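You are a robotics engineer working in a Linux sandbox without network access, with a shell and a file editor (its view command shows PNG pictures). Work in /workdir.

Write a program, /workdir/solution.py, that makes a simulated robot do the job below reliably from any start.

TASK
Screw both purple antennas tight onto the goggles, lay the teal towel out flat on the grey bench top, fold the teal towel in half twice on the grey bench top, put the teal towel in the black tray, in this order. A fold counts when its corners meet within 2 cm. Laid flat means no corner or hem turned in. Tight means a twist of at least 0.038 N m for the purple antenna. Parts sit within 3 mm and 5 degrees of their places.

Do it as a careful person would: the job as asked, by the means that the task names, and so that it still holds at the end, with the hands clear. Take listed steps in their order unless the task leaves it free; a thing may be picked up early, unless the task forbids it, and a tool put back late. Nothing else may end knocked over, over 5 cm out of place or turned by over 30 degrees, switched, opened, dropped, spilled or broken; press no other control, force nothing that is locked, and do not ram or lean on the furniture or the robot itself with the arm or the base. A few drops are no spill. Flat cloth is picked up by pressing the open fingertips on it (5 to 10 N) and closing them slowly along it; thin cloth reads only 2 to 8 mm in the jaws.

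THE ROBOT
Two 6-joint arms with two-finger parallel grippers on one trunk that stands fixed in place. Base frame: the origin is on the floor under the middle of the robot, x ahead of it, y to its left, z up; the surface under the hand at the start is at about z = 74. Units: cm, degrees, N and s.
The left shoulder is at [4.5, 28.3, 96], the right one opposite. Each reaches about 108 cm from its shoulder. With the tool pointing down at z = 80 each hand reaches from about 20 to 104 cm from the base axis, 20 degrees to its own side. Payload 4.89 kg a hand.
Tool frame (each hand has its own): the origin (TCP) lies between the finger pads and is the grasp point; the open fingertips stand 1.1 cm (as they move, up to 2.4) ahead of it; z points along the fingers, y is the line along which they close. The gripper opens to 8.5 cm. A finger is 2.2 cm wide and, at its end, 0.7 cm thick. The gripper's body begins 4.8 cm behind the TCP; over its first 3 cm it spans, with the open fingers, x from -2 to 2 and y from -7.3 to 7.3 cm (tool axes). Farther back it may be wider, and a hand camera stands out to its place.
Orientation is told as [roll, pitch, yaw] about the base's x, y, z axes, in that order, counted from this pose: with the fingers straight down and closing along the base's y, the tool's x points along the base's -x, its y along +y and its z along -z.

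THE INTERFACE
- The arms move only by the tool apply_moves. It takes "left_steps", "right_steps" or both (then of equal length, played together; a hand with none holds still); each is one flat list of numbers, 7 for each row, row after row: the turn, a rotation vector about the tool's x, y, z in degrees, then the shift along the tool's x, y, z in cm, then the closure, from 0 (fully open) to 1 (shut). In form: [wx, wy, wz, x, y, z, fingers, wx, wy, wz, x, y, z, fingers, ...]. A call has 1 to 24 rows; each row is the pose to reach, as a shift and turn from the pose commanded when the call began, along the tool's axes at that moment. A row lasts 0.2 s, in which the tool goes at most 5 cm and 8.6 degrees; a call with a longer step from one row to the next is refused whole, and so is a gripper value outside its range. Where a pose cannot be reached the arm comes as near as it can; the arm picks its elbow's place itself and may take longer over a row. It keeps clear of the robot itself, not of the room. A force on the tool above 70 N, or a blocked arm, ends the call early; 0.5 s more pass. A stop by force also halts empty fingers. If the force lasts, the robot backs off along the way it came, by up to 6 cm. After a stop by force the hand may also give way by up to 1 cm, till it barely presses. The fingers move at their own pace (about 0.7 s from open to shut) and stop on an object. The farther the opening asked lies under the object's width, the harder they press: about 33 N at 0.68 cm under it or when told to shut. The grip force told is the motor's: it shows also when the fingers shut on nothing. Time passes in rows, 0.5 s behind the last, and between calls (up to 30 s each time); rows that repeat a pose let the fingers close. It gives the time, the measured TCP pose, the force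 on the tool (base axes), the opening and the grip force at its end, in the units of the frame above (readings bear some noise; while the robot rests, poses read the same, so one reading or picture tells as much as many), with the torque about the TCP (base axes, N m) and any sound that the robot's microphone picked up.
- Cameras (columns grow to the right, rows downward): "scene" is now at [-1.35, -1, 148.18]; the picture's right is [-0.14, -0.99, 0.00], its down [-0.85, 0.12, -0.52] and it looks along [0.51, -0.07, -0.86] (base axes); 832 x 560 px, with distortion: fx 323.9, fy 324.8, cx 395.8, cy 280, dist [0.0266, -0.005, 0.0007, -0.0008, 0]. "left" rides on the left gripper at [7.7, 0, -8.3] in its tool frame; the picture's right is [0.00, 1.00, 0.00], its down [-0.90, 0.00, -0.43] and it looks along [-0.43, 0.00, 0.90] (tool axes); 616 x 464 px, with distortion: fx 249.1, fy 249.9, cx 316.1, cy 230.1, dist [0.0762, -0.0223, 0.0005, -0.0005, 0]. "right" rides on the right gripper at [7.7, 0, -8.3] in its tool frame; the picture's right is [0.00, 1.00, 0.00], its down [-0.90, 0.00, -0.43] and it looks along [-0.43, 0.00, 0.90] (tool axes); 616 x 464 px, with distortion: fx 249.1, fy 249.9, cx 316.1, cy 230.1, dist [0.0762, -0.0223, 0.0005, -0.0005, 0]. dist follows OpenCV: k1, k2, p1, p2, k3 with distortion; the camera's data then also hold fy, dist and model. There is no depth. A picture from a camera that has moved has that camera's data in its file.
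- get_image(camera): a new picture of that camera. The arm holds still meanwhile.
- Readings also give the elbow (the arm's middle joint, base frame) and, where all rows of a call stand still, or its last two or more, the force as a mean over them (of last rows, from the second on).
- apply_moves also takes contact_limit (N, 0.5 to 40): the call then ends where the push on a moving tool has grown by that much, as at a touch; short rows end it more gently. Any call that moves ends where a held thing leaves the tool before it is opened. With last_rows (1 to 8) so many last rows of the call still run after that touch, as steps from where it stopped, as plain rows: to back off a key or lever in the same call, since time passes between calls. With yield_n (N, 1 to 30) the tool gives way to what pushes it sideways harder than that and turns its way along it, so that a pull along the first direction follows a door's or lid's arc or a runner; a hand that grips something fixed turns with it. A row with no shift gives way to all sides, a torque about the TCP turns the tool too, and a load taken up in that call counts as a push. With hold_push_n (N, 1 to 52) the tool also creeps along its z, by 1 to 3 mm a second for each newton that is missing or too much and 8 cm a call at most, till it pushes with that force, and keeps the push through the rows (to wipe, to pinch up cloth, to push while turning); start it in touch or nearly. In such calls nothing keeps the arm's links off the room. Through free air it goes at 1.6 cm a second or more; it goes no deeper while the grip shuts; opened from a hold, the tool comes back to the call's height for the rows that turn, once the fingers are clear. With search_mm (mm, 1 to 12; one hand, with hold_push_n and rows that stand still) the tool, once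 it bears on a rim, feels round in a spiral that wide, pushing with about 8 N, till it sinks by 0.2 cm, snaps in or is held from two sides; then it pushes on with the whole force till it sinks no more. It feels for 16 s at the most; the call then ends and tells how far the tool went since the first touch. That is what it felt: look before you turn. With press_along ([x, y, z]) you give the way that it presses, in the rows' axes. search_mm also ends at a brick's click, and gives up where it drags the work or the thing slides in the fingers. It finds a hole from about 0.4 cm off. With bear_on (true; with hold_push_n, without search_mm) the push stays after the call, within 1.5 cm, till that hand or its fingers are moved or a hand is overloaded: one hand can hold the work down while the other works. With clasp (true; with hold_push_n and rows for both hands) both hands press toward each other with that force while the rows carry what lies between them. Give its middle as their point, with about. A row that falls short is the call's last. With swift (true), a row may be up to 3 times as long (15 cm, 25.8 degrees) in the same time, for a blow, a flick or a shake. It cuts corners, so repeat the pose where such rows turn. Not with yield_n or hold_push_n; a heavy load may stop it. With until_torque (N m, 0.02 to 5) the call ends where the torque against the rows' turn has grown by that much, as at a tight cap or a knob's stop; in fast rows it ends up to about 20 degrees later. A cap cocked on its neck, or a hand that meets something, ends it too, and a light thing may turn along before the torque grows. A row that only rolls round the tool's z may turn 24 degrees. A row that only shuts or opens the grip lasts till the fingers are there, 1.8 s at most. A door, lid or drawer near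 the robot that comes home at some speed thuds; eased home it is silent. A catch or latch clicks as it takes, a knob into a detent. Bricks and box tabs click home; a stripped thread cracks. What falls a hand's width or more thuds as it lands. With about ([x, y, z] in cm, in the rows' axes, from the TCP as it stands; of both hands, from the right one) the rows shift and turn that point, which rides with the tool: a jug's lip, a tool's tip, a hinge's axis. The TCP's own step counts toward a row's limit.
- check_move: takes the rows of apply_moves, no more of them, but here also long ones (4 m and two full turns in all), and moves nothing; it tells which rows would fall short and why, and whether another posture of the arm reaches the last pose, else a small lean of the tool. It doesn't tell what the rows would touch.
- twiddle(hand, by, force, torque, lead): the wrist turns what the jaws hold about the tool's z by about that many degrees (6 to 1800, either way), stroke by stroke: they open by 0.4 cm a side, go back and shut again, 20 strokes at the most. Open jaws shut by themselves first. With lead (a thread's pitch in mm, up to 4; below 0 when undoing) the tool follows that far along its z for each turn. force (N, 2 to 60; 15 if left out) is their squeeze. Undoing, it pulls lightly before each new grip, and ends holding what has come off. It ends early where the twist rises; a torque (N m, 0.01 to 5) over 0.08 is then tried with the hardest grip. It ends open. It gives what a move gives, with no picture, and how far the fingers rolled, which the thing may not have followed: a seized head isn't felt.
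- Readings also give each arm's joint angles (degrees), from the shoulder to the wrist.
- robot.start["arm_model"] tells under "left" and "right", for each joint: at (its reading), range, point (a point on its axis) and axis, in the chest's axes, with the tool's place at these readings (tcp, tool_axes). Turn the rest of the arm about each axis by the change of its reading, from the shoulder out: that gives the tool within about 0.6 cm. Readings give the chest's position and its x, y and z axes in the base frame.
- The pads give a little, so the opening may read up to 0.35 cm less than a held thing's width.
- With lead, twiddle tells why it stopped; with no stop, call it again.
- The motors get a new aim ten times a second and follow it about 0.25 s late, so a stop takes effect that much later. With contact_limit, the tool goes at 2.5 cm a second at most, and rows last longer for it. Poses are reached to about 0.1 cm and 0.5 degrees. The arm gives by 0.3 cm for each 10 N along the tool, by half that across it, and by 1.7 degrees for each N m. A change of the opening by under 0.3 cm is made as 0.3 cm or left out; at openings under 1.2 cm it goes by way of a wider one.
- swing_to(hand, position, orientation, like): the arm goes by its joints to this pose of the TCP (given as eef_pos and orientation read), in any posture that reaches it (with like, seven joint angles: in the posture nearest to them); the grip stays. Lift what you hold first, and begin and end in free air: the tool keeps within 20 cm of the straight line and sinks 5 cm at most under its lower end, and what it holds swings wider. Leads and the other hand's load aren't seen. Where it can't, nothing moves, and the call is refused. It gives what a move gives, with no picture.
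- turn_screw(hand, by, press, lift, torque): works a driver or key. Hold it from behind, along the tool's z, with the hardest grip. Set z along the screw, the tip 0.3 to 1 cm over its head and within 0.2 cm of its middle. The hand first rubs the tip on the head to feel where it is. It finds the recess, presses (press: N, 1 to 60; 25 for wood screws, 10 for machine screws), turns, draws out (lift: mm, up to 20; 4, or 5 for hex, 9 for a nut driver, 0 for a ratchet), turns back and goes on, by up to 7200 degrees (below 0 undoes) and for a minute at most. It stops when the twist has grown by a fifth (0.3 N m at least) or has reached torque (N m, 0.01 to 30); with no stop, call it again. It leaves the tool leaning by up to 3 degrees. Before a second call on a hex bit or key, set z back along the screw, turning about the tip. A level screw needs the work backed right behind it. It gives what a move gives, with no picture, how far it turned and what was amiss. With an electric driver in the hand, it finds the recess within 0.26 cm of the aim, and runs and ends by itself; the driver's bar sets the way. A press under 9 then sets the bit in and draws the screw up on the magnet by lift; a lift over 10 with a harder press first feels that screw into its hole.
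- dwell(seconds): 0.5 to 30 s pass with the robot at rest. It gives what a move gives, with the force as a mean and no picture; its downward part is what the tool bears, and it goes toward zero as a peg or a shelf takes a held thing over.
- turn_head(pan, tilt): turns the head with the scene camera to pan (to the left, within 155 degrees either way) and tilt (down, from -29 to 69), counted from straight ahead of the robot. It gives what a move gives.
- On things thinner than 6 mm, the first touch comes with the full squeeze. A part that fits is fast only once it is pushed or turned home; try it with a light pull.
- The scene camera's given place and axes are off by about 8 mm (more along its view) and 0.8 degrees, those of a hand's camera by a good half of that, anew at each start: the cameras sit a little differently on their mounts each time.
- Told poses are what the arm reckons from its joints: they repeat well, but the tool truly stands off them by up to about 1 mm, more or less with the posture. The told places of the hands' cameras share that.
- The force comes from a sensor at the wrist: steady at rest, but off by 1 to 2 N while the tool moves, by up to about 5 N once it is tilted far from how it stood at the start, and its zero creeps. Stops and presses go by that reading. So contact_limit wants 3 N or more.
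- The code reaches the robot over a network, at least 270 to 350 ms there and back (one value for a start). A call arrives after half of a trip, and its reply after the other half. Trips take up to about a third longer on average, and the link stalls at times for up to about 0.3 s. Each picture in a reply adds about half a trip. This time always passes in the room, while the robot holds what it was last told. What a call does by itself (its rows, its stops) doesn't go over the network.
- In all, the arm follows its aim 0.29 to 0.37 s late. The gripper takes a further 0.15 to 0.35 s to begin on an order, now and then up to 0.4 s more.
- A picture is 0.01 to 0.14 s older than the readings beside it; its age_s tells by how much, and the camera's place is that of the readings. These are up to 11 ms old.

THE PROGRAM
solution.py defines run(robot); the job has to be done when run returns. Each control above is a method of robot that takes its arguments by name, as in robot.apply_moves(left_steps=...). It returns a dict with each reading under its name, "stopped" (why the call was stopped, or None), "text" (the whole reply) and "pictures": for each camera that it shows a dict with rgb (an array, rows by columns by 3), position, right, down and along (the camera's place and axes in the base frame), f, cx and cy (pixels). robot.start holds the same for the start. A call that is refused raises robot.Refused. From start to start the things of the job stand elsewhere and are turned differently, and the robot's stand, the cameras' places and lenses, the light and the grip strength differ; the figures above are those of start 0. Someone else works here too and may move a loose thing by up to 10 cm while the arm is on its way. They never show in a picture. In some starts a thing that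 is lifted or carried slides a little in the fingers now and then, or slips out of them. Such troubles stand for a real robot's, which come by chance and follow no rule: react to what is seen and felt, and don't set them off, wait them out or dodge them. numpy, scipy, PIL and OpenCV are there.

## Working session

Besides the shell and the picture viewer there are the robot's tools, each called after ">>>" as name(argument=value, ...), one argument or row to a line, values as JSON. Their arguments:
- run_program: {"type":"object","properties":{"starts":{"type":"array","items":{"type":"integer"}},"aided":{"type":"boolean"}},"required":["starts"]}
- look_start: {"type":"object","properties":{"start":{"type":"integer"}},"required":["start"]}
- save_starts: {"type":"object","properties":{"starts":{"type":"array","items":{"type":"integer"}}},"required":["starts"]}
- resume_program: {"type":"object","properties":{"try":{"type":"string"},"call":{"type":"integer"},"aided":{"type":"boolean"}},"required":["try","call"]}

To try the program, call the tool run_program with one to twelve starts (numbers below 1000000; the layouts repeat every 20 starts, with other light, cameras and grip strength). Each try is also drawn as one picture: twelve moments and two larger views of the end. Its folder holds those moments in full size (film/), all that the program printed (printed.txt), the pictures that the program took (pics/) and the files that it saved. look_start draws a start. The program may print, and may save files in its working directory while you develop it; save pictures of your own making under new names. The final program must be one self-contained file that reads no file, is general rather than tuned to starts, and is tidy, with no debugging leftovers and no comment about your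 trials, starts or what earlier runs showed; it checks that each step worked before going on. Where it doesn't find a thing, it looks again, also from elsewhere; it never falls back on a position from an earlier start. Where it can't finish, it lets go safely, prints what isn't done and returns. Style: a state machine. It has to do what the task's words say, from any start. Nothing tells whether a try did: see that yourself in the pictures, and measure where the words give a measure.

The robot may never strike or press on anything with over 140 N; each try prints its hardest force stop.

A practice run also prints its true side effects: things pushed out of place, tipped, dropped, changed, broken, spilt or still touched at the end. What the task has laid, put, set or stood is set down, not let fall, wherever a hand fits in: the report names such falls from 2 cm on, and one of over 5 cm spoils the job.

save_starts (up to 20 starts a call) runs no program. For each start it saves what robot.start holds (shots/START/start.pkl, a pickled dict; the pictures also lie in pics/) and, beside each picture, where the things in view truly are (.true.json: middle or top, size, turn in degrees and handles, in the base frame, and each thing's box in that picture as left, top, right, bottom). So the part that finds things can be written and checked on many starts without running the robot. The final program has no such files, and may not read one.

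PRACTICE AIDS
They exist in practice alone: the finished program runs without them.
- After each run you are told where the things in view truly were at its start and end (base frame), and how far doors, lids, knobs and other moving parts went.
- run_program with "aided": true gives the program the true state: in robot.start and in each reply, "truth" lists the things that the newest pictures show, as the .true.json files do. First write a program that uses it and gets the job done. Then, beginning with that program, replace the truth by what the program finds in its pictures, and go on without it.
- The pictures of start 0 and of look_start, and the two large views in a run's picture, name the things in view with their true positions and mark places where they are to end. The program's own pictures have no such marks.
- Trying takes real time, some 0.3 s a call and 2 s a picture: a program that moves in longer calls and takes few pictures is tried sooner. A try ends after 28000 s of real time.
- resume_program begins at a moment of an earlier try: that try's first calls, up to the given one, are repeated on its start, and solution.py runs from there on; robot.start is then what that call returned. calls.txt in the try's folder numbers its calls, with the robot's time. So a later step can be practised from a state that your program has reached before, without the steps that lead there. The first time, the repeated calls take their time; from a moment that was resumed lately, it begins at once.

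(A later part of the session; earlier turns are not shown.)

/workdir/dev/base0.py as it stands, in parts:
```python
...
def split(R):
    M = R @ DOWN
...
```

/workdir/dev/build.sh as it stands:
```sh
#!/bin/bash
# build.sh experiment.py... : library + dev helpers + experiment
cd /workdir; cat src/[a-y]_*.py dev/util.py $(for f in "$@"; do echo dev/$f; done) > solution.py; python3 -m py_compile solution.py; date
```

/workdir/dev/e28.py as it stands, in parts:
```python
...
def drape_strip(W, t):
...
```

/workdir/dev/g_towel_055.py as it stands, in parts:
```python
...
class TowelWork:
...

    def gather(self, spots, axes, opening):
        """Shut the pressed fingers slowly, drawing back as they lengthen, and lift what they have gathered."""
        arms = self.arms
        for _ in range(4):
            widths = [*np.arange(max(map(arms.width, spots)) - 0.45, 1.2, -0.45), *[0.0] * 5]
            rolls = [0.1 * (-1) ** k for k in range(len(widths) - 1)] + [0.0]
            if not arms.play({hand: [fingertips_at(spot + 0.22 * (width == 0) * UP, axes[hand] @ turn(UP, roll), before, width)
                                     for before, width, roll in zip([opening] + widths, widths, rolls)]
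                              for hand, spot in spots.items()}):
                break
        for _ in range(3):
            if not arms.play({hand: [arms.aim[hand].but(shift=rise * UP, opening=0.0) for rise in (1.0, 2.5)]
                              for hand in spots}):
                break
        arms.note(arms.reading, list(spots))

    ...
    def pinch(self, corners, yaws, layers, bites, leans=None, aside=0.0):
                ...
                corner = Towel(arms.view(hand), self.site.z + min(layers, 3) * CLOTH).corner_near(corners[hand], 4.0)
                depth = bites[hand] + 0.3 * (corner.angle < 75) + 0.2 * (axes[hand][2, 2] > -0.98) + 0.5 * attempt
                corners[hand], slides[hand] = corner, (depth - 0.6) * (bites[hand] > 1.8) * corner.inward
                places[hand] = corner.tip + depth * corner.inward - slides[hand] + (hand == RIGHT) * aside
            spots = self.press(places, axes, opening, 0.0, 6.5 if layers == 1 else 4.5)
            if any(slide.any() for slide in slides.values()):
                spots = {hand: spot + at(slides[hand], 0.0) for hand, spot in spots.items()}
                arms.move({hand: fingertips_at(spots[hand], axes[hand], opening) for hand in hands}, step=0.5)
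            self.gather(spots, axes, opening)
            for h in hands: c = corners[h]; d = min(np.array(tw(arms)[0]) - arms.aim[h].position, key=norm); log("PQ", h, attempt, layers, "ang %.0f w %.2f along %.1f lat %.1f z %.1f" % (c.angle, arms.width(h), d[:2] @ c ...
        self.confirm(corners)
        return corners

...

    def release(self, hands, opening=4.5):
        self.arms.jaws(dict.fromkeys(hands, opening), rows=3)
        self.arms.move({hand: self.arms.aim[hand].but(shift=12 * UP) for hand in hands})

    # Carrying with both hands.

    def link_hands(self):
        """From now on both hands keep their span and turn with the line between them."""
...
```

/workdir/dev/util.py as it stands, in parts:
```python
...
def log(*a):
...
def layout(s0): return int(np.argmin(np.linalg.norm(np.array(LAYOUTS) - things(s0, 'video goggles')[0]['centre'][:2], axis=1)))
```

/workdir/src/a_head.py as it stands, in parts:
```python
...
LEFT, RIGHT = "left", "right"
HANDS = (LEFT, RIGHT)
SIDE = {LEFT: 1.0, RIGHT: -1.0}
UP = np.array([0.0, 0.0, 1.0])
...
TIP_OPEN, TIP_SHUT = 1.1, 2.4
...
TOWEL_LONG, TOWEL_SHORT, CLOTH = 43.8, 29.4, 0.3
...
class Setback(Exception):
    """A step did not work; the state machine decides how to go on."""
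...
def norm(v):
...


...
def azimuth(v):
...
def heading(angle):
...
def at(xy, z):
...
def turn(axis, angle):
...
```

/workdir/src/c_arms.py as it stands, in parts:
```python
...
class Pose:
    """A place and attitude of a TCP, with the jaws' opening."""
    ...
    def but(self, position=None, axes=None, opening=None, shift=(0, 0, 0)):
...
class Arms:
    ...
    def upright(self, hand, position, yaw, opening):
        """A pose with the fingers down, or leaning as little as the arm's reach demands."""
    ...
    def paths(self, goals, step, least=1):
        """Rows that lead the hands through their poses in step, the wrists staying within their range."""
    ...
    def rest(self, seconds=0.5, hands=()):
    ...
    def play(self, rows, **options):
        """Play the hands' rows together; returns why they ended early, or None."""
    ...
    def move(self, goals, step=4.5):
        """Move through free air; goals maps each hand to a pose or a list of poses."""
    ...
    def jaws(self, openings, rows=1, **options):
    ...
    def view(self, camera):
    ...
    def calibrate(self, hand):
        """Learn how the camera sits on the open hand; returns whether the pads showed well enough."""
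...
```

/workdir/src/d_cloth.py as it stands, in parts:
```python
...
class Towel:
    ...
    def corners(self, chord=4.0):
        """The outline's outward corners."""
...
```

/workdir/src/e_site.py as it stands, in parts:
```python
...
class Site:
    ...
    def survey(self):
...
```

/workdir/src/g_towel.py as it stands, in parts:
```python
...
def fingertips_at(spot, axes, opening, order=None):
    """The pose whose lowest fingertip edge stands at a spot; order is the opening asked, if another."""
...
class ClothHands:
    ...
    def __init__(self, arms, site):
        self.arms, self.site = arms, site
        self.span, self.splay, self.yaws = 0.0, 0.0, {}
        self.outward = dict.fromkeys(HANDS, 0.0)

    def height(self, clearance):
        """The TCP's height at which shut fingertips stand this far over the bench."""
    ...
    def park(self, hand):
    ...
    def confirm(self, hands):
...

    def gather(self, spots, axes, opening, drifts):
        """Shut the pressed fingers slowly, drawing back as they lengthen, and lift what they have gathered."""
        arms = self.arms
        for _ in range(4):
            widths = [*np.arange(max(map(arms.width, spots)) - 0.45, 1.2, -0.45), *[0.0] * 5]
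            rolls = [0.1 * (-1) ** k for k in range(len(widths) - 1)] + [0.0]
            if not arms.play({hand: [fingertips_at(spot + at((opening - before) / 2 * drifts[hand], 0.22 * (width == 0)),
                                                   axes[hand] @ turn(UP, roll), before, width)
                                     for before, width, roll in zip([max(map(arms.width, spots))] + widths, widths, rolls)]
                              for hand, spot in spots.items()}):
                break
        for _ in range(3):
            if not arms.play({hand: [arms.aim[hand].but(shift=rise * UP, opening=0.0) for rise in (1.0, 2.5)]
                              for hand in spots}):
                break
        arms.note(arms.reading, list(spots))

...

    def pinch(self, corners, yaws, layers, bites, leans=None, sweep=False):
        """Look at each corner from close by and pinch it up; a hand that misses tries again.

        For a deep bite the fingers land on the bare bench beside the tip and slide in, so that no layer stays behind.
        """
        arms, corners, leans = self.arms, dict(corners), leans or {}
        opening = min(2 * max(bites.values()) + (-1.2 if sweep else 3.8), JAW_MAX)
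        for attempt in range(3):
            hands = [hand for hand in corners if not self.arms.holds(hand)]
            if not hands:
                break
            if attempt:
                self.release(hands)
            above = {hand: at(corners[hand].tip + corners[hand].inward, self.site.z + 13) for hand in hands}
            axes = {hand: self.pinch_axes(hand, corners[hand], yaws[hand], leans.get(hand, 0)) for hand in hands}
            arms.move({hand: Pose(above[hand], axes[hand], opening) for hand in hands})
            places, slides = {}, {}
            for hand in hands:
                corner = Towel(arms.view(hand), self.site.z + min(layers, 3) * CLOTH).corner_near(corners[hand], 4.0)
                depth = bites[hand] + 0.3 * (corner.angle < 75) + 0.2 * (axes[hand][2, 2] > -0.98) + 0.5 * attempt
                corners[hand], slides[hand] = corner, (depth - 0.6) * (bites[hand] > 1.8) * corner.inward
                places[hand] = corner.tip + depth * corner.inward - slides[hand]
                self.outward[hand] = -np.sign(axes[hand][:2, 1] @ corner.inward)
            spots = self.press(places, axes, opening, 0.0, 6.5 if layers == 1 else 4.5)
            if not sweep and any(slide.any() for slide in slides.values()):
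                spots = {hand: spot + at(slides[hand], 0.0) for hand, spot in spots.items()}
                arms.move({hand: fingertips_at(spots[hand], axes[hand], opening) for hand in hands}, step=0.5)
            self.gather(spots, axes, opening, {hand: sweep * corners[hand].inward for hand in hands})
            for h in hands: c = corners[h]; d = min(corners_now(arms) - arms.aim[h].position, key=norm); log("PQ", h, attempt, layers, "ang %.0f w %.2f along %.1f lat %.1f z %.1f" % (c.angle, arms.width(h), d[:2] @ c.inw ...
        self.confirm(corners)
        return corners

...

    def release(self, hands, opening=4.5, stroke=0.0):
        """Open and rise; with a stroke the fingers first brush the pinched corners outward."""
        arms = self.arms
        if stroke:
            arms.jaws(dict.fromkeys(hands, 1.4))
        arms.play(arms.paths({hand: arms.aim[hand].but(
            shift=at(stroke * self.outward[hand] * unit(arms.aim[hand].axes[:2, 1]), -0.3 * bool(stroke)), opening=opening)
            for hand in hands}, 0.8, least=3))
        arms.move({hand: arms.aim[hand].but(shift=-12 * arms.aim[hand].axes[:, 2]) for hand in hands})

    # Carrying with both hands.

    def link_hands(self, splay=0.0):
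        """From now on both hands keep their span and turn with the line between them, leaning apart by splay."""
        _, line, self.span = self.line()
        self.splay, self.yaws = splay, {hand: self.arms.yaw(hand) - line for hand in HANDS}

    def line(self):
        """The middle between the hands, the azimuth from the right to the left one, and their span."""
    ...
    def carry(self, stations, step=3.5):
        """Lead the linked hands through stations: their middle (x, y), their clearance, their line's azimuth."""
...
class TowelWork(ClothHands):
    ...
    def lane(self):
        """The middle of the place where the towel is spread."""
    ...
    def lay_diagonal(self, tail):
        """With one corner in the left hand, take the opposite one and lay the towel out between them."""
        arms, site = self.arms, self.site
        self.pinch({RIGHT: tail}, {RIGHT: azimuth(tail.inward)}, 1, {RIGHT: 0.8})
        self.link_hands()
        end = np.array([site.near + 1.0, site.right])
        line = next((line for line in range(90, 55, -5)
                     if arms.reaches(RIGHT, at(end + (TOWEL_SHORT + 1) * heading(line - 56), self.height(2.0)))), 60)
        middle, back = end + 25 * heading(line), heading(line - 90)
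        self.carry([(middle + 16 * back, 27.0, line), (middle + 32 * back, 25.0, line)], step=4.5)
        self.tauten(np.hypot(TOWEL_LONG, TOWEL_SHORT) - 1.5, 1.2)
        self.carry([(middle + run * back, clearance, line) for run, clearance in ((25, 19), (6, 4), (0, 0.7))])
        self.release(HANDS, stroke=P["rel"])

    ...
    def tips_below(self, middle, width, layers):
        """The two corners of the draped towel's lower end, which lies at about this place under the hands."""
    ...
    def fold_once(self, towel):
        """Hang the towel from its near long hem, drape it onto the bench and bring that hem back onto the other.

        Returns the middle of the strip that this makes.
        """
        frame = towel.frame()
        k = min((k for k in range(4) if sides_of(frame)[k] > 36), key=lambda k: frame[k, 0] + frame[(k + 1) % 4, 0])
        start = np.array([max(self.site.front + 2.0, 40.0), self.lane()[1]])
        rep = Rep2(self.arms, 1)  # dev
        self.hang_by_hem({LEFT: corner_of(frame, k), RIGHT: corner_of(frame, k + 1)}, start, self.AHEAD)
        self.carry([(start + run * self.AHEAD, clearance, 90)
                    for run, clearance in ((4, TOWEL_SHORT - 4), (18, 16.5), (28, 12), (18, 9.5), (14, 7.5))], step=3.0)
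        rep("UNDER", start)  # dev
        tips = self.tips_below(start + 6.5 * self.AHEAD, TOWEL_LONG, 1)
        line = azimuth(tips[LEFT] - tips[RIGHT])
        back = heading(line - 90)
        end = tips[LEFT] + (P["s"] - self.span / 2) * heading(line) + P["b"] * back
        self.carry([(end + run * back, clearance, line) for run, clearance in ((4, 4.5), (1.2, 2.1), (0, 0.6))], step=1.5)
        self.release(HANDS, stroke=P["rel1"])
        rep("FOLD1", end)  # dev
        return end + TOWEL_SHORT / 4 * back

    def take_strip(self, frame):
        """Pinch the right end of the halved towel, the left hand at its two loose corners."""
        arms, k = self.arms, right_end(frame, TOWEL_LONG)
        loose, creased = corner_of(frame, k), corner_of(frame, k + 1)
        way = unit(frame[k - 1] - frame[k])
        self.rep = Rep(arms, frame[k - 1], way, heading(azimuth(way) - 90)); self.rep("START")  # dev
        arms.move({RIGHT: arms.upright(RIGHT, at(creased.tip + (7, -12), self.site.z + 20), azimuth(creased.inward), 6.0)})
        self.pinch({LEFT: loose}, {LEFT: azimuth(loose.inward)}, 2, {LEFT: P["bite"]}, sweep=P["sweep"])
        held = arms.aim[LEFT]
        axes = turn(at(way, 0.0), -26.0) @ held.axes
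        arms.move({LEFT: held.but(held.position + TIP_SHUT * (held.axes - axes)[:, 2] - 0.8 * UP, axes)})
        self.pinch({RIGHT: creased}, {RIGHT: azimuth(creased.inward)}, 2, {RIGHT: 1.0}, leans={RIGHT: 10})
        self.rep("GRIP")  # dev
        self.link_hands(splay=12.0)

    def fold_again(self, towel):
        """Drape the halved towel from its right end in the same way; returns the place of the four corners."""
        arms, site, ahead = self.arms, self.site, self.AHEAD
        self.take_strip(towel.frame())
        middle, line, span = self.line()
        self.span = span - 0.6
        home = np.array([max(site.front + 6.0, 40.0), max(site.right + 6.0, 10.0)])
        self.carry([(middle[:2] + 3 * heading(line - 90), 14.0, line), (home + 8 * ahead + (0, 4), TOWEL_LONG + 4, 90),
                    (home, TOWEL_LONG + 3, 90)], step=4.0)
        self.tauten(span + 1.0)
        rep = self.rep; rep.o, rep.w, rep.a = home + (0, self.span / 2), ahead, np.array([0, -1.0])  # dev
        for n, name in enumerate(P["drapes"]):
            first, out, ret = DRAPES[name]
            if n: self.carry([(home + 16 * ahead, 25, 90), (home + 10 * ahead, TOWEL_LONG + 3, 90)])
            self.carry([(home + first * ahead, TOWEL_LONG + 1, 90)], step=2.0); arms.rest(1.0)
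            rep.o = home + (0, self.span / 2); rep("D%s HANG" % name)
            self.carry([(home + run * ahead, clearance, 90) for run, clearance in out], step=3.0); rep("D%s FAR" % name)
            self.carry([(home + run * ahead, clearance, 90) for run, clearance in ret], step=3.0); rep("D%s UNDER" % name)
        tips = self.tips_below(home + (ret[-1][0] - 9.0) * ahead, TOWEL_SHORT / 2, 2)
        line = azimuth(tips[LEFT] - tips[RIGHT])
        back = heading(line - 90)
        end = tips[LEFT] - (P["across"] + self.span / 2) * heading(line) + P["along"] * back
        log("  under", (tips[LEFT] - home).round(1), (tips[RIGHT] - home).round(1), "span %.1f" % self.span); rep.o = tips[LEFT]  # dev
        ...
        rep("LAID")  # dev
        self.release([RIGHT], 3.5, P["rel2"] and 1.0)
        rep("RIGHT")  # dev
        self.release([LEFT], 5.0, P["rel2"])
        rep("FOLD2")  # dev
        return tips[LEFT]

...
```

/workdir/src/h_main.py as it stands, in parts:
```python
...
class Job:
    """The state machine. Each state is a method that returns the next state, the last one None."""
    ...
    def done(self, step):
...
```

```bash
cd /workdir && python3 - <<'E'
import re
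s=open('src/g_towel.py').read()
def rep(a,b,n=1):
    global s
    assert s.count(a)>=1,a
    s=s.replace(a,b)
rep("        self.outward = dict.fromkeys(HANDS, 0.0)\n","")
rep("def gather(self, spots, axes, opening, drifts):","def gather(self, spots, axes, opening):")
rep("""fingertips_at(spot + at((opening - before) / 2 * drifts[hand], 0.22 * (width == 0)),
                                                   axes[hand] @ turn(UP, roll), before, width)""","""fingertips_at(spot + 0.22 * (width == 0) * UP, axes[hand] @ turn(UP, roll), before, width)""")
rep("bites, leans=None, sweep=False):","bites, leans=None):")
rep("(-1.2 if sweep else 3.8)","3.8")
rep("                self.outward[hand] = -np.sign(axes[hand][:2, 1] @ corner.inward)\n","")
rep("if not sweep and any(","if any(")
rep("self.gather(spots, axes, opening, {hand: sweep * corners[hand].inward for hand in hands})","self.gather(spots, axes, opening)")
a=s.index("    def release(self"); b=s.index("    # Carrying with both hands.")
s=s[:a]+'''    def release(self, hands, opening=4.5):
        """Open slowly and draw the fingers off along their length."""
        arms = self.arms
        arms.jaws(dict.fromkeys(hands, opening), rows=3)
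        arms.move({hand: arms.aim[hand].but(shift=-12 * arms.aim[hand].axes[:, 2]) for hand in hands})

'''+s[b:]
rep(', stroke=P["rel"])',')'); rep(', stroke=P["rel1"])',')'); rep(', sweep=P["sweep"])',')')
rep('3.5, P["rel2"] and 1.0)','3.5)'); rep('5.0, P["rel2"])','5.0)')
rep("home = np.array([max(site.front + 6.0, 40.0), max(site.right + 6.0, 10.0)])","home = np.array([max(site.front + 7.0, 38.0), max(site.right + 6.0, 10.0)])")
a=s.index('        for n, name in enumerate(P["drapes"]):'); b=s.index("        line = azimuth(tips[LEFT] - tips[RIGHT])\n        back = heading(line - 90)\n        end = tips[LEFT] - (P[")
s=s[:a]+"        tips = self.drape_strip(home)\n"+s[b:]
rep('''    def fold_again(self, towel):''','''    def drape_strip(self, home):
        """Brush the hanging strip onto the bench and come back over it; returns the corners of its lower end."""
        self.carry([(home + run * self.AHEAD, clearance, 90) for run, clearance in (
            (-8, TOWEL_LONG + 1), (-6, TOWEL_LONG - 3.5), (6, TOWEL_LONG - 7.5), (28, 23), (40, 15), (32, 16), (24, 13), (19, 9.5))], step=3.0)
        return self.tips_below(home + 12.0 * self.AHEAD, TOWEL_SHORT / 2, 2)

    def fold_again(self, towel):''')
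open('src/g_towel.py','w').write(s)
E
cat > dev/e43.py <<'E'
H = TOWEL_LONG
# stations: run, clearance, aside, tilt (L higher), lean (fingers toward the robot), extra span, twist (hands yawed inward)
def st(run, c, aside=0, tilt=0, lean=0, more=0, twist=0): return np.array([run, c, aside, tilt, lean, more, twist], float)
BACK = [st(40, 15), st(32, 16), st(24, 13), st(19, 9.5)]
def brush(**k): return [st(-8, H + 3, **k), st(-6, H - 3.5, **k), st(6, H - 7.5, **k), st(28, 23)]
DR = {
 "base": (brush(), 3.0),
 "crease": ([st(-8, H + 4, -4, 2.6), st(-6, H - 3.5, -4, 2.6), st(6, H - 8.5, -2, 2.6), st(28, 23)], 3.0),
 "loose": ([st(-8, H + 4, 4, -2.6), st(-6, H - 3.5, 4, -2.6), st(6, H - 8.5, 2, -2.6), st(28, 23)], 3.0),
 "slantL": ([st(-8, H + 2, -8), st(-6, H - 3.5, -6), st(4, H - 7.5, 4), st(28, 23)], 3.0),
 "slantR": ([st(-8, H + 2, 12), st(-6, H - 3.5, 10), st(4, H - 7.5, 0), st(28, 23)], 3.0),
 "lean": (brush(lean=25), 3.0),
 "twist": (brush(twist=25), 3.0),
 "untwist": (brush(twist=-25), 3.0),
 "fast": ([st(-8, H + 2), st(6, H - 4), st(28, 23)], 9.0),
 "tips": ([st(-8, H + 2), st(-6, H - 4), st(2, H - 9), st(6, H - 3.5), st(16, H - 3.5), st(20, H - 9), st(34, 22)], 3.0),
 "reverse": ([st(6, H + 2), st(4, H - 4), st(-8, H - 8), st(-6, H - 2.5), st(4, H - 3.5), st(10, H - 8), st(30, 23)], 3.0),
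}
def carry2(W, home, stations, step):
    arms = W.arms; goals = {h: [] for h in HANDS}
    for run, c, aside, tilt, lean, more, twist in stations:
        half = np.sqrt((W.span + more) ** 2 - tilt ** 2) / 2
        for h in HANDS:
            p = at(home + (run, aside + SIDE[h] * half), W.height(c) + SIDE[h] * tilt / 2)
            pose = arms.upright(h, p, 90 + W.yaws[h] - SIDE[h] * twist, 0.0)
            ax = turn((-1, 0, 0), SIDE[h] * W.splay) @ pose.axes
            ax2 = turn((0, 1, 0), lean) @ ax
            goals[h].append(Pose(p + TIP_SHUT * (ax - ax2)[:, 2], ax2, 0.0))
    stopped = arms.play(arms.paths(goals, step), **({"swift": True} if step > 5 else {}))
    if stopped: raise Setback(stopped)
    W.confirm(HANDS)
def run(robot):
    global P
    order = [0, 1, 3, 6, 7, 9, 10, 13, 16, 17, 12, 2, 4, 5, 8, 11, 14, 15, 18, 19]; V = order.index(layout(robot.start))
    names = list(DR)[1:]; names = names[V % 10:] + names[:V % 10]
    P = dict(s=(-0.2, 0.5)[V % 2], b=-0.4, bite=(1.5, 1.5, 2.4)[V % 3], across=1.0, along=1.0, slack=5.0)
    log(P)
    job = Job(robot); job.MOST_SETBACKS = 2
    A, site, W = job.arms, job.site, job.cloth
    def drape(home):
        rep = W.rep
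        for n, name in enumerate(["base"] + names + ["base"]):
            stations, step = DR[name]
            try:
                if n: carry2(W, home, [st(16, 25), st(8, H + 4)], 4.5)
                carry2(W, home, stations[:1], 3.0); A.rest(0.8); rep.o = home + (0, W.span / 2); rep("H " + name)
                carry2(W, home, stations[1:], step); carry2(W, home, BACK, 3.5)
                A.view(RIGHT); rep("U " + name)
            except Setback as e:
                log("FAIL", name, e); W.confirm(HANDS)
        return W.tips_below(home + 12.0 * W.AHEAD, TOWEL_SHORT / 2, 2)
    W.drape_strip = drape
    def prepare():
        for h in HANDS: A.calibrate(h)
        A.move(job.cloth.park(LEFT)); site.survey(); job.antennas = 1; job.done("screw the antennas on")
        job.place = site.teal.mean(axis=0) if len(site.teal) else job.cloth.lane(); log("SITE", site.near, site.right, site.front, job.place)
        return job.spread
    job.prepare = prepare
    sp = job.spread
    def spread(): return sp() if A.reading["t"] < 230 else None
    job.spread = spread
    def stow(): return None
    job.stow = stow
    try: job.run()
    except Exception as e:
        import traceback; log(traceback.format_exc()); print("EXC", e)
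E
dev/build.sh e43.py
```

```text
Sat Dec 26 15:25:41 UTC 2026
```

>>> run_program(
  starts=[0,4,3,6,7,9,10,13,16,17,12,2],
  aided=true,
)

```text
start 0: the program ran to its end; ended at 448 s after 206 calls; force stops 0; side effects: none; picture: runs/057_start0/film.png
truly, at the start (base frame, cm): video goggles middle [31.5, -10.3, 76.6], turned 123.0 degrees; purple antenna middle [56.8, -22.8, 74.8], turned 45.0 degrees; purple antenna middle [51.7, -28.4, 74.8], turned 152.0 degrees; teal towel middle [47.5, 4.2, 76.1], its own corners [[45.8, 6.1, 74.3], [38.9, -5.5, 74.7], [64.9, 5.4, 74.3], [40.1, 15.3, 75.2]], 32% lying open; grey bench top top [54.9, 26.0, 74.0], turned -90.0 degrees; black tray top [38.9, -41.8, 74.4], turned -90.0 degrees; antenna holder middle [48.9, -19.0, 74.9], turned -90.0 degrees; black tray middle [38.9, -41.8, 75.7], turned -90.0 degrees
truly, at the end (base frame, cm): video goggles middle [31.5, -10.3, 76.6], turned 123.0 degrees; purple antenna middle [56.8, -22.8, 74.8], turned 45.0 degrees; purple antenna middle [51.7, -28.4, 74.8], turned 152.0 degrees; teal towel middle [58.1, 16.2, 75.3], its own corners [[49.6, 25.4, 76.3], [50.7, 24.4, 75.0], [45.9, 19.5, 75.4], [49.5, 25.2, 74.5]], 28% lying open; grey bench top top [54.9, 26.0, 74.0], turned -90.0 degrees; black tray top [38.9, -41.8, 74.4], turned -90.0 degrees; antenna holder middle [48.9, -19.0, 74.9], turned -90.0 degrees; black tray middle [38.9, -41.8, 75.7], turned -90.0 degrees
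not done: put the towel in the tray

start 4: the program ran to its end; ended at 266 s after 130 calls; force stops 0; side effects: none; picture: runs/057_start4/film.png
truly, at the start (base frame, cm): video goggles middle [49.9, -23.1, 76.6], turned -72.0 degrees; purple antenna middle [71.1, -24.3, 74.8], turned -41.0 degrees; purple antenna middle [69.8, -29.9, 74.8], turned -108.0 degrees; teal towel middle [56.0, -4.2, 76.3], its own corners [[54.9, -2.5, 74.3], [50.1, -14.2, 74.3], [65.8, 0.5, 74.3], [46.8, 5.4, 74.3]], 26% lying open; grey bench top top [69.9, 16.0, 74.0], turned -90.0 degrees; black tray top [53.9, -51.8, 74.4], turned -90.0 degrees; black tray middle [53.9, -51.8, 75.7], turned -90.0 degrees; antenna holder middle [63.9, -29.0, 74.9], turned -90.0 degrees
truly, at the end (base frame, cm): video goggles middle [49.9, -23.1, 76.6], turned -72.0 degrees; purple antenna middle [71.1, -24.3, 74.8], turned -41.0 degrees; purple antenna middle [69.8, -29.9, 74.8], turned -108.0 degrees; teal towel middle [68.6, 16.3, 74.6], its own corners [[62.0, -5.1, 74.7], [64.0, -5.8, 74.3], [63.2, 37.8, 74.3], [62.2, 38.5, 74.5]], 51% lying open; grey bench top top [69.9, 16.0, 74.0], turned -90.0 degrees; black tray top [53.9, -51.8, 74.4], turned -90.0 degrees; black tray middle [53.9, -51.8, 75.7], turned -90.0 degrees; antenna holder middle [63.9, -29.0, 74.9], turned -90.0 degrees; folded orange t-shirt middle [54.4, 78.2, 77.1], turned -89.0 degrees; folded orange t-shirt middle [55.2, 78.7, 75.0], turned -91.0 degrees
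not done: lay the towel flat, fold the towel twice, put the towel in the tray

start 3: the program ran to its end; ended at 492 s after 222 calls; force stops 1, the hardest at 70 N; side effects: none; picture: runs/057_start3/film.png
truly, at the start (base frame, cm): video goggles middle [45.1, -24.2, 76.6], turned 64.0 degrees; purple antenna middle [64.5, -30.9, 74.8], turned -63.0 degrees; purple antenna middle [68.3, -25.8, 74.8], turned 150.0 degrees; teal towel middle [61.2, -1.1, 76.6], its own corners [[60.4, 1.2, 74.3], [52.7, -9.6, 74.7], [68.4, -9.6, 74.8], [55.0, 10.9, 76.0]], 23% lying open; grey bench top top [64.9, 16.0, 74.0], turned -90.0 degrees; black tray top [48.9, -51.8, 74.4], turned -90.0 degrees; antenna holder middle [58.9, -29.0, 74.9], turned -90.0 degrees; black tray middle [48.9, -51.8, 75.7], turned -90.0 degrees
truly, at the end (base frame, cm): video goggles middle [45.1, -24.2, 76.6], turned 64.0 degrees; purple antenna middle [64.5, -30.9, 74.8], turned -63.0 degrees; purple antenna middle [68.3, -25.8, 74.8], turned 150.0 degrees; teal towel middle [58.1, 12.9, 75.5], its own corners [[46.9, 18.1, 74.5], [50.4, 22.0, 74.9], [50.8, 21.3, 78.6], [49.2, 19.5, 75.2]], 27% lying open; grey bench top top [64.9, 16.0, 74.0], turned -90.0 degrees; black tray top [48.9, -51.8, 74.4], turned -90.0 degrees; black tray middle [48.9, -51.8, 75.7], turned -90.0 degrees; antenna holder middle [58.9, -29.0, 74.9], turned -90.0 degrees; folded orange t-shirt middle [49.3, 78.2, 77.1], turned -89.0 degrees; folded orange t-shirt middle [50.2, 78.7, 75.0], turned -91.0 degrees
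not done: put the towel in the tray

start 6: the program ran to its end; ended at 279 s after 139 calls; force stops 0; side effects: none; picture: runs/057_start6/film.png
truly, at the start (base frame, cm): video goggles middle [35.1, -13.2, 76.6], turned -1.0 degrees; purple antenna middle [56.4, -17.9, 74.8], turned -121.0 degrees; purple antenna middle [54.5, -13.9, 74.8], turned -132.0 degrees; teal towel middle [47.1, 2.4, 76.3], its own corners [[46.2, 4.3, 74.3], [39.3, -5.7, 74.6], [57.4, -4.8, 77.1], [40.4, 15.1, 74.3]], 24% lying open; grey bench top top [54.9, 26.0, 74.0], turned -90.0 degrees; black tray top [38.9, -41.8, 74.4], turned -90.0 degrees; antenna holder middle [48.9, -19.0, 74.9], turned -90.0 degrees; black tray middle [38.9, -41.8, 75.7], turned -90.0 degrees
truly, at the end (base frame, cm): video goggles middle [35.1, -13.2, 76.6], turned -1.0 degrees; purple antenna middle [56.4, -17.9, 74.8], turned -121.0 degrees; purple antenna middle [54.5, -13.9, 74.8], turned -132.0 degrees; teal towel middle [52.1, 25.9, 74.4], its own corners [[66.7, 45.3, 77.1], [39.8, 48.2, 74.3], [37.4, 4.5, 74.6], [66.7, 4.6, 74.7]], 96% lying open; grey bench top top [54.9, 26.0, 74.0], turned -90.0 degrees; black tray top [38.9, -41.8, 74.4], turned -90.0 degrees; black tray middle [38.9, -41.8, 75.7], turned -90.0 degrees; antenna holder middle [48.9, -19.0, 74.9], turned -90.0 degrees
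not done: lay the towel flat, fold the towel twice, put the towel in the tray

start 7: the program ran to its end; ended at 412 s after 187 calls; force stops 0; side effects: none; picture: runs/057_start7/film.png
truly, at the start (base frame, cm): video goggles middle [40.3, -16.4, 76.6], turned -66.0 degrees; purple antenna middle [61.2, -15.4, 74.8], turned -148.0 degrees; purple antenna middle [63.6, -30.1, 74.8], turned 36.0 degrees; teal towel middle [56.4, -2.0, 76.4], its own corners [[54.9, 0.9, 74.3], [48.9, -10.9, 75.0], [63.9, -0.2, 74.3], [48.6, 9.6, 74.3]], 24% lying open; grey bench top top [64.9, 21.0, 74.0], turned -90.0 degrees; black tray top [48.9, -46.8, 74.4], turned -90.0 degrees; antenna holder middle [58.9, -24.0, 74.9], turned -90.0 degrees; black tray middle [48.9, -46.8, 75.7], turned -90.0 degrees
truly, at the end (base frame, cm): video goggles middle [40.3, -16.4, 76.6], turned -66.0 degrees; purple antenna middle [61.2, -15.4, 74.8], turned -148.0 degrees; purple antenna middle [63.6, -30.1, 74.8], turned 36.0 degrees; teal towel middle [60.1, 9.1, 75.7], its own corners [[56.8, 16.4, 77.9], [57.1, 17.2, 78.8], [50.1, 16.3, 74.3], [45.9, 12.2, 74.3]], 28% lying open; grey bench top top [64.9, 21.0, 74.0], turned -90.0 degrees; black tray top [48.9, -46.8, 74.4], turned -90.0 degrees; black tray middle [48.9, -46.8, 75.7], turned -90.0 degrees; antenna holder middle [58.9, -24.0, 74.9], turned -90.0 degrees; folded orange t-shirt middle [49.4, 83.2, 77.1], turned -89.0 degrees
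setback: a corner of the towel is not where it was
not done: fold the towel twice, put the towel in the tray

start 9: the program ran to its end; ended at 423 s after 191 calls; force stops 0; side effects: none; picture: runs/057_start9/film.png
truly, at the start (base frame, cm): video goggles middle [41.3, -12.8, 76.6], turned 125.0 degrees; purple antenna middle [65.5, -11.7, 74.8], turned -101.0 degrees; purple antenna middle [65.2, -23.1, 74.8], turned -47.0 degrees; teal towel middle [59.8, 7.8, 76.5], its own corners [[59.6, 10.8, 74.3], [50.8, 0.2, 74.6], [67.2, 10.9, 75.0], [56.1, 22.1, 74.3]], 24% lying open; grey bench top top [64.9, 26.0, 74.0], turned -90.0 degrees; black tray top [48.9, -41.8, 74.4], turned -90.0 degrees; antenna holder middle [58.9, -19.0, 74.9], turned -90.0 degrees; black tray middle [48.9, -41.8, 75.7], turned -90.0 degrees
truly, at the end (base frame, cm): video goggles middle [41.3, -12.8, 76.6], turned 125.0 degrees; purple antenna middle [65.5, -11.7, 74.8], turned -101.0 degrees; purple antenna middle [65.2, -23.1, 74.8], turned -47.0 degrees; teal towel middle [59.3, 12.3, 75.5], its own corners [[49.1, 18.4, 77.1], [49.3, 19.3, 77.1], [49.4, 18.7, 74.3], [49.4, 19.0, 76.0]], 25% lying open; grey bench top top [64.9, 26.0, 74.0], turned -90.0 degrees; black tray top [48.9, -41.8, 74.4], turned -90.0 degrees; black tray middle [48.9, -41.8, 75.7], turned -90.0 degrees; antenna holder middle [58.9, -19.0, 74.9], turned -90.0 degrees
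not done: put the towel in the tray

start 10: the program ran to its end; ended at 425 s after 188 calls; force stops 0; side effects: none; picture: runs/057_start10/film.png
truly, at the start (base frame, cm): video goggles middle [47.6, -18.3, 76.6], turned -73.0 degrees; purple antenna middle [70.5, -28.8, 74.8], turned 92.0 degrees; purple antenna middle [62.9, -32.0, 74.8], turned -2.0 degrees; teal towel middle [59.3, 8.0, 76.6], its own corners [[56.9, 11.1, 74.3], [52.6, -2.2, 74.7], [64.9, 13.5, 74.4], [52.4, 19.3, 74.3]], 25% lying open; grey bench top top [69.9, 21.0, 74.0], turned -90.0 degrees; black tray top [53.9, -46.8, 74.4], turned -90.0 degrees; antenna holder middle [63.9, -24.0, 74.9], turned -90.0 degrees; black tray middle [53.9, -46.8, 75.7], turned -90.0 degrees
truly, at the end (base frame, cm): video goggles middle [47.6, -18.3, 76.6], turned -73.0 degrees; purple antenna middle [70.5, -28.8, 74.8], turned 92.0 degrees; purple antenna middle [62.9, -32.0, 74.8], turned -2.0 degrees; teal towel middle [63.2, 9.7, 75.4], its own corners [[53.4, 16.4, 76.9], [53.8, 17.1, 76.6], [53.4, 18.0, 74.4], [52.3, 14.3, 75.4]], 28% lying open; grey bench top top [69.9, 21.0, 74.0], turned -90.0 degrees; black tray top [53.9, -46.8, 74.4], turned -90.0 degrees; black tray middle [53.9, -46.8, 75.7], turned -90.0 degrees; antenna holder middle [63.9, -24.0, 74.9], turned -90.0 degrees; folded orange t-shirt middle [54.4, 83.2, 77.1], turned -89.0 degrees
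not done: put the towel in the tray

start 13: the program ran to its end; ended at 275 s after 130 calls; force stops 0; side effects: none; picture: runs/057_start13/film.png
truly, at the start (base frame, cm): video goggles middle [43.9, -18.8, 76.6], turned 122.0 degrees; purple antenna middle [66.5, -29.8, 74.8], turned 18.0 degrees; purple antenna middle [67.0, -21.3, 74.8], turned 93.0 degrees; teal towel middle [55.8, 8.0, 76.5], its own corners [[54.5, 11.2, 74.3], [48.4, -1.1, 74.6], [63.2, -0.5, 75.5], [49.0, 21.0, 74.3]], 25% lying open; grey bench top top [64.9, 21.0, 74.0], turned -90.0 degrees; black tray top [48.9, -46.8, 74.4], turned -90.0 degrees; antenna holder middle [58.9, -24.0, 74.9], turned -90.0 degrees; black tray middle [48.9, -46.8, 75.7], turned -90.0 degrees
truly, at the end (base frame, cm): video goggles middle [43.9, -18.8, 76.6], turned 122.0 degrees; purple antenna middle [66.5, -29.8, 74.8], turned 18.0 degrees; purple antenna middle [67.0, -21.3, 74.8], turned 93.0 degrees; teal towel middle [44.5, 23.5, 74.7], its own corners [[59.1, 33.1, 74.6], [36.3, 49.3, 76.2], [59.6, 14.0, 74.9], [36.6, -2.4, 75.3]], 57% lying open; grey bench top top [64.9, 21.0, 74.0], turned -90.0 degrees; black tray top [48.9, -46.8, 74.4], turned -90.0 degrees; black tray middle [48.9, -46.8, 75.7], turned -90.0 degrees; antenna holder middle [58.9, -24.0, 74.9], turned -90.0 degrees; folded orange t-shirt middle [49.4, 83.2, 77.1], turned -89.0 degrees
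not done: lay the towel flat, fold the towel twice, put the towel in the tray

start 16: the program ran to its end; ended at 419 s after 193 calls; force stops 1, the hardest at 70 N; side effects: none; picture: runs/057_start16/film.png
truly, at the start (base frame, cm): video goggles middle [39.0, -25.7, 76.6], turned 105.0 degrees; purple antenna middle [56.0, -24.4, 74.8], turned -120.0 degrees; purple antenna middle [48.7, -41.6, 74.8], turned 94.0 degrees; teal towel middle [45.8, -9.3, 76.7], its own corners [[45.2, -7.4, 74.3], [36.9, -17.2, 74.8], [54.7, -9.9, 76.0], [40.6, 4.2, 74.3]], 23% lying open; grey bench top top [59.9, 11.0, 74.0], turned -90.0 degrees; black tray top [43.9, -56.8, 74.4], turned -90.0 degrees; black tray middle [43.9, -56.8, 75.7], turned -90.0 degrees; antenna holder middle [53.9, -34.0, 74.9], turned -90.0 degrees
truly, at the end (base frame, cm): video goggles middle [39.0, -25.7, 76.6], turned 105.0 degrees; purple antenna middle [56.0, -24.4, 74.8], turned -120.0 degrees; purple antenna middle [48.7, -41.6, 74.8], turned 94.0 degrees; teal towel middle [59.2, 12.6, 75.4], its own corners [[51.8, 22.3, 74.6], [50.9, 22.9, 74.9], [49.8, 20.8, 74.3], [48.7, 16.7, 74.5]], 29% lying open; grey bench top top [59.9, 11.0, 74.0], turned -90.0 degrees; black tray top [43.9, -56.8, 74.4], turned -90.0 degrees; antenna holder middle [53.9, -34.0, 74.9], turned -90.0 degrees; black tray middle [43.9, -56.8, 75.7], turned -90.0 degrees; folded orange t-shirt middle [44.3, 73.2, 77.1], turned -89.0 degrees; folded orange t-shirt middle [45.2, 73.7, 75.0], turned -91.0 degrees
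not done: put the towel in the tray

start 17: the program ran to its end; ended at 261 s after 132 calls; force stops 2, the hardest at 70 N; side effects: none; picture: runs/057_start17/film.png
truly, at the start (base frame, cm): video goggles middle [35.4, -25.6, 76.6], turned 1.0 degrees; purple antenna middle [46.6, -14.6, 74.8], turned 60.0 degrees; purple antenna middle [57.6, -21.0, 74.8], turned 7.0 degrees; teal towel middle [53.0, -1.1, 76.6], its own corners [[52.4, 1.2, 74.3], [44.0, -9.0, 74.7], [60.8, -0.2, 75.3], [49.3, 14.2, 74.3]], 25% lying open; grey bench top top [59.9, 21.0, 74.0], turned -90.0 degrees; black tray top [43.9, -46.8, 74.4], turned -90.0 degrees; antenna holder middle [53.9, -24.0, 74.9], turned -90.0 degrees; black tray middle [43.9, -46.8, 75.7], turned -90.0 degrees
truly, at the end (base frame, cm): video goggles middle [35.4, -25.6, 76.6], turned 1.0 degrees; purple antenna middle [46.6, -14.6, 74.8], turned 60.0 degrees; purple antenna middle [57.6, -21.0, 74.8], turned 7.0 degrees; teal towel middle [53.0, 12.9, 74.3], its own corners [[37.8, -8.3, 75.0], [67.1, -9.0, 74.3], [66.9, 34.9, 74.3], [37.8, 34.3, 74.3]], 99% lying open; grey bench top top [59.9, 21.0, 74.0], turned -90.0 degrees; black tray top [43.9, -46.8, 74.4], turned -90.0 degrees; black tray middle [43.9, -46.8, 75.7], turned -90.0 degrees; antenna holder middle [53.9, -24.0, 74.9], turned -90.0 degrees; folded orange t-shirt middle [44.3, 83.2, 77.1], turned -89.0 degrees; folded orange t-shirt middle [45.2, 83.7, 75.0], turned -91.0 degrees
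setback: a move was stopped: stopped in row 9 (left hand): the held t
not done: lay the towel flat, fold the towel twice, put the towel in the tray

start 12: the program ran to its end; ended at 436 s after 201 calls; force stops 1, the hardest at 70 N; side effects: none; picture: runs/057_start12/film.png
truly, at the start (base frame, cm): video goggles middle [30.9, -9.5, 76.6], turned 79.0 degrees; purple antenna middle [51.4, -3.9, 74.8], turned 28.0 degrees; purple antenna middle [52.3, -22.7, 74.8], turned -109.0 degrees; teal towel middle [51.4, 15.7, 76.4], its own corners [[50.3, 19.3, 74.3], [42.4, 7.8, 74.6], [59.1, 18.6, 75.6], [47.8, 30.5, 74.3]], 26% lying open; grey bench top top [54.9, 31.0, 74.0], turned -90.0 degrees; black tray top [38.9, -36.8, 74.4], turned -90.0 degrees; antenna holder middle [48.9, -14.0, 74.9], turned -90.0 degrees; black tray middle [38.9, -36.8, 75.7], turned -90.0 degrees
truly, at the end (base frame, cm): video goggles middle [30.9, -9.5, 76.6], turned 79.0 degrees; purple antenna middle [51.4, -3.9, 74.8], turned 28.0 degrees; purple antenna middle [52.3, -22.7, 74.8], turned -109.0 degrees; teal towel middle [57.3, 16.8, 75.3], its own corners [[46.1, 22.6, 74.3], [48.4, 24.6, 74.6], [48.5, 24.2, 76.2], [48.6, 23.6, 75.0]], 26% lying open; grey bench top top [54.9, 31.0, 74.0], turned -90.0 degrees; black tray top [38.9, -36.8, 74.4], turned -90.0 degrees; black tray middle [38.9, -36.8, 75.7], turned -90.0 degrees; antenna holder middle [48.9, -14.0, 74.9], turned -90.0 degrees
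not done: put the towel in the tray

start 2: the program ran to its end; ended at 276 s after 134 calls; force stops 0; side effects: none; picture: runs/057_start2/film.png
truly, at the start (base frame, cm): video goggles middle [49.7, -9.7, 76.6], turned -178.0 degrees; purple antenna middle [64.6, -17.9, 74.8], turned 125.0 degrees; purple antenna middle [64.9, -11.2, 75.5], turned -130.0 degrees; teal towel middle [53.7, 11.9, 76.6], its own corners [[51.4, 15.5, 74.3], [46.9, 2.2, 74.9], [61.7, 16.2, 74.9], [45.5, 23.1, 74.3]], 24% lying open; grey bench top top [69.9, 31.0, 74.0], turned -90.0 degrees; black tray top [53.9, -36.8, 74.4], turned -90.0 degrees; black tray middle [53.9, -36.8, 75.7], turned -90.0 degrees; antenna holder middle [62.3, -10.2, 74.9], turned -90.0 degrees
truly, at the end (base frame, cm): video goggles middle [49.7, -9.7, 76.6], turned -178.0 degrees; purple antenna middle [64.6, -17.9, 74.8], turned 125.0 degrees; purple antenna middle [64.9, -11.2, 75.5], turned -130.0 degrees; teal towel middle [54.3, 27.5, 74.3], its own corners [[68.4, 5.5, 74.3], [39.1, 6.3, 74.5], [39.0, 48.9, 75.0], [68.4, 49.3, 74.9]], 98% lying open; grey bench top top [69.9, 31.0, 74.0], turned -90.0 degrees; black tray top [53.9, -36.8, 74.4], turned -90.0 degrees; black tray middle [53.9, -36.8, 75.7], turned -90.0 degrees; antenna holder middle [62.3, -10.2, 74.9], turned -90.0 degrees
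not done: lay the towel flat, fold the towel twice, put the towel in the tray
```

```bash
cd /workdir && cat > dev/t12.py <<'E'
import re, sys, glob, numpy as np
run=sys.argv[1]
def parse(l): return {m[0]: np.array(m[1].split(), float) for m in re.findall(r'(\w+)\(([-\d. ]+)\)', l)}
allr={}
for d in sorted(glob.glob(f'/workdir/runs/{run}_start*')):
    L=open(d+'/log.txt').read().split('\n'); out=[]; first=True
    for l in L:
        if l.startswith(('FAIL','SETBACK')): out.append("["+l[:70]+"]")
        if ' C(' not in l: continue
        k=l.split(' C(')[0]; p=parse(l); dc=p['D']-p['C']
        if k=='START': out.append("ST DC %.1f,%.1f BA %.1f,%.1f"%(*dc[:2],*(p['B']-p['A'])[:2]))
        elif k[:2]=='H ' and first: out.append("H %.1f,%.1f,%.1f\n  "%tuple(dc)); first=False
        elif k[:2]=='U ': out.append("%s %.1f,%.1f"%(k[2:],*dc[:2])); allr.setdefault(k[2:],[]).append(dc[:2])
        elif k=='FOLD2': out.append("\n   "+l.split(' (0.')[0])
    print(d.split('start')[-1], re.sub(r"['{}]","",L[0])[:28], ' '.join(out))
for k,v in allr.items(): v=np.array(v); n=np.linalg.norm(v,axis=1); print(k,len(v),'mean',v.mean(0).round(1),'sd',v.std(0).round(1),'norm %.1f'%n.mean(),'ok',(n<1.8).sum())
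E
python3 dev/t12.py 057
```

```text
0 s: -0.2, b: -0.4, bite: 1.5, ST DC -0.6,-0.2 BA 0.6,-0.3 H 0.3,-2.8,3.1
   base 4.4,-6.3 crease 6.6,-10.6 loose 3.3,-5.8 slantL 4.5,-5.9 slantR 6.1,-9.4 lean 3.9,-5.3 twist 3.9,-5.2 untwist 3.8,-6.4 fast 4.4,-6.6 tips 7.1,-5.8 reverse 4.5,-5.4 base 3.8,-5.5 
   FOLD2 C(-3.8 5.5 1.4) D(-0.2 -0.2 0.5) B(-0.1 -0.4 2.3) A(1.0 0.6 1.0) max 7.0
10 s: -0.2, b: -0.4, bite: 1.5, ST DC -0.7,-0.1 BA 0.5,0.0 H 1.3,0.3,0.8
   base 3.4,-0.3 untwist 2.0,-0.7 fast 2.6,-1.7 tips 3.6,-1.6 reverse 2.4,-1.6 crease 1.4,-1.3 loose 2.4,-2.8 slantL 1.5,-1.6 slantR 2.6,-3.2 lean 2.5,-3.6 twist 1.3,-3.9 base 1.0,-3.6 
   FOLD2 C(-1.3 3.5 1.4) D(-0.2 -0.2 0.4) B(0.2 0.7 2.6) A(-0.2 1.4 2.9) max 3.9
12 s: -0.2, b: -0.4, bite: 1.5, ST DC -0.3,-0.2 BA 0.3,0.2 H 0.5,-1.6,1.5
   base 2.4,-1.9 crease 2.9,-2.8 loose 2.2,-1.5 slantL 2.2,-1.2 slantR 3.3,-3.4 lean 2.0,-1.4 twist 2.2,-2.0 untwist 2.4,-2.0 fast 2.8,-2.5 tips 3.3,-1.1 reverse 3.1,-1.7 base 2.4,-1.6 
   FOLD2 C(-1.2 1.3 0.3) D(1.1 -0.7 0.6) B(1.2 -0.3 2.2) A(1.3 0.3 1.0) max 3.0
13 s: 0.5, b: -0.4, bite: 1.5,  
16 s: -0.2, b: -0.4, bite: 2.4, ST DC -0.6,-0.2 BA 0.4,0.0 H 0.3,-1.2,0.7
   base 1.6,-1.2 tips 3.5,-0.2 reverse 2.9,-0.9 crease 1.7,-1.6 loose 2.1,-2.3 slantL 1.2,-1.1 slantR 2.7,-3.9 lean 1.4,-3.4 twist 1.1,-4.1 untwist 1.1,-4.0 fast 1.7,-4.2 base 1.0,-4.0 
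   FOLD2 C(-1.4 4.0 0.5) D(-0.3 -0.1 0.3) B(0.8 -2.2 0.9) A(1.7 -1.6 0.6) max 6.6
17 s: 0.5, b: -0.4, bite: 1.5,  [SETBACK a move was stopped: stopped in row 9 (left hand): the held thi]
2 s: 0.5, b: -0.4, bite: 2.4,  
3 s: -0.2, b: -0.4, bite: 2.4, ST DC -0.5,-0.1 BA 1.8,-1.1 H 0.1,-2.1,2.0
   base 4.2,-2.5 slantL 4.1,-1.6 slantR 4.7,-4.0 lean 2.7,-1.8 twist 4.0,-3.6 untwist 3.4,-3.3 fast 3.8,-3.5 tips 6.7,-2.3 reverse 5.1,-2.6 crease 3.4,-3.8 loose 3.4,-3.2 base 3.4,-3.9 
   FOLD2 C(-2.2 1.9 0.5) D(1.3 -2.0 0.9) B(1.7 -1.3 4.6) A(0.1 0.5 1.2) max 5.2
4 s: -0.2, b: -0.4, bite: 1.5, 
6 s: 0.5, b: -0.4, bite: 1.5,  
7 s: -0.2, b: -0.4, bite: 1.5, ST DC -1.9,0.5 BA -0.1,-0.2 H 0.6,0.3,1.5
   base 4.8,-0.1 lean 5.1,-0.7 twist 5.6,-1.0 untwist 4.4,0.6 fast 3.5,3.1 tips 5.2,2.9 reverse 4.3,0.9 crease 5.0,-3.3 loose 5.5,-4.5 slantL 4.2,-1.7 slantR 5.7,-4.4 base 4.2,-4.1 [SETBACK a corner of the towel is not where it was t 390.7 [56.96, 15.5]
9 s: 0.5, b: -0.4, bite: 2.4,  ST DC 0.1,0.3 BA 1.2,-0.4 H 0.8,0.8,0.2
   base 1.6,-0.6 twist 1.8,-0.7 untwist 1.2,-0.4 fast 2.0,-0.5 tips 1.6,1.4 reverse 0.5,0.1 crease 0.6,-0.7 loose 5.2,-0.5 slantL -0.1,1.7 slantR 1.2,-0.7 lean 0.0,0.1 base 0.0,0.3 
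   FOLD2 C(-0.4 -0.4 2.0) D(-0.4 -0.1 0.3) B(-0.5 -0.7 3.1) A(-0.7 0.2 3.1) max 0.9
base 14 mean [ 2.7 -2.5] sd [1.5 2. ] norm 4.0 ok 2
crease 7 mean [ 3.1 -3.4] sd [2.  3.1] norm 4.7 ok 1
loose 7 mean [ 3.4 -2.9] sd [1.3 1.7] norm 4.7 ok 0
slantL 7 mean [ 2.5 -1.6] sd [1.6 2.1] norm 3.5 ok 2
slantR 7 mean [ 3.8 -4.1] sd [1.7 2.4] norm 5.7 ok 1
lean 7 mean [ 2.5 -2.3] sd [1.5 1.7] norm 3.7 ok 1
twist 7 mean [ 2.8 -2.9] sd [1.6 1.6] norm 4.4 ok 0
untwist 7 mean [ 2.6 -2.3] sd [1.2 2.2] norm 3.9 ok 1
fast 7 mean [ 3.  -2.3] sd [0.9 2.8] norm 4.5 ok 0
tips 7 mean [ 4.4 -1. ] sd [1.8 2.6] norm 5.0 ok 0
reverse 7 mean [ 3.3 -1.6] sd [1.4 1.9] norm 3.9 ok 1
```

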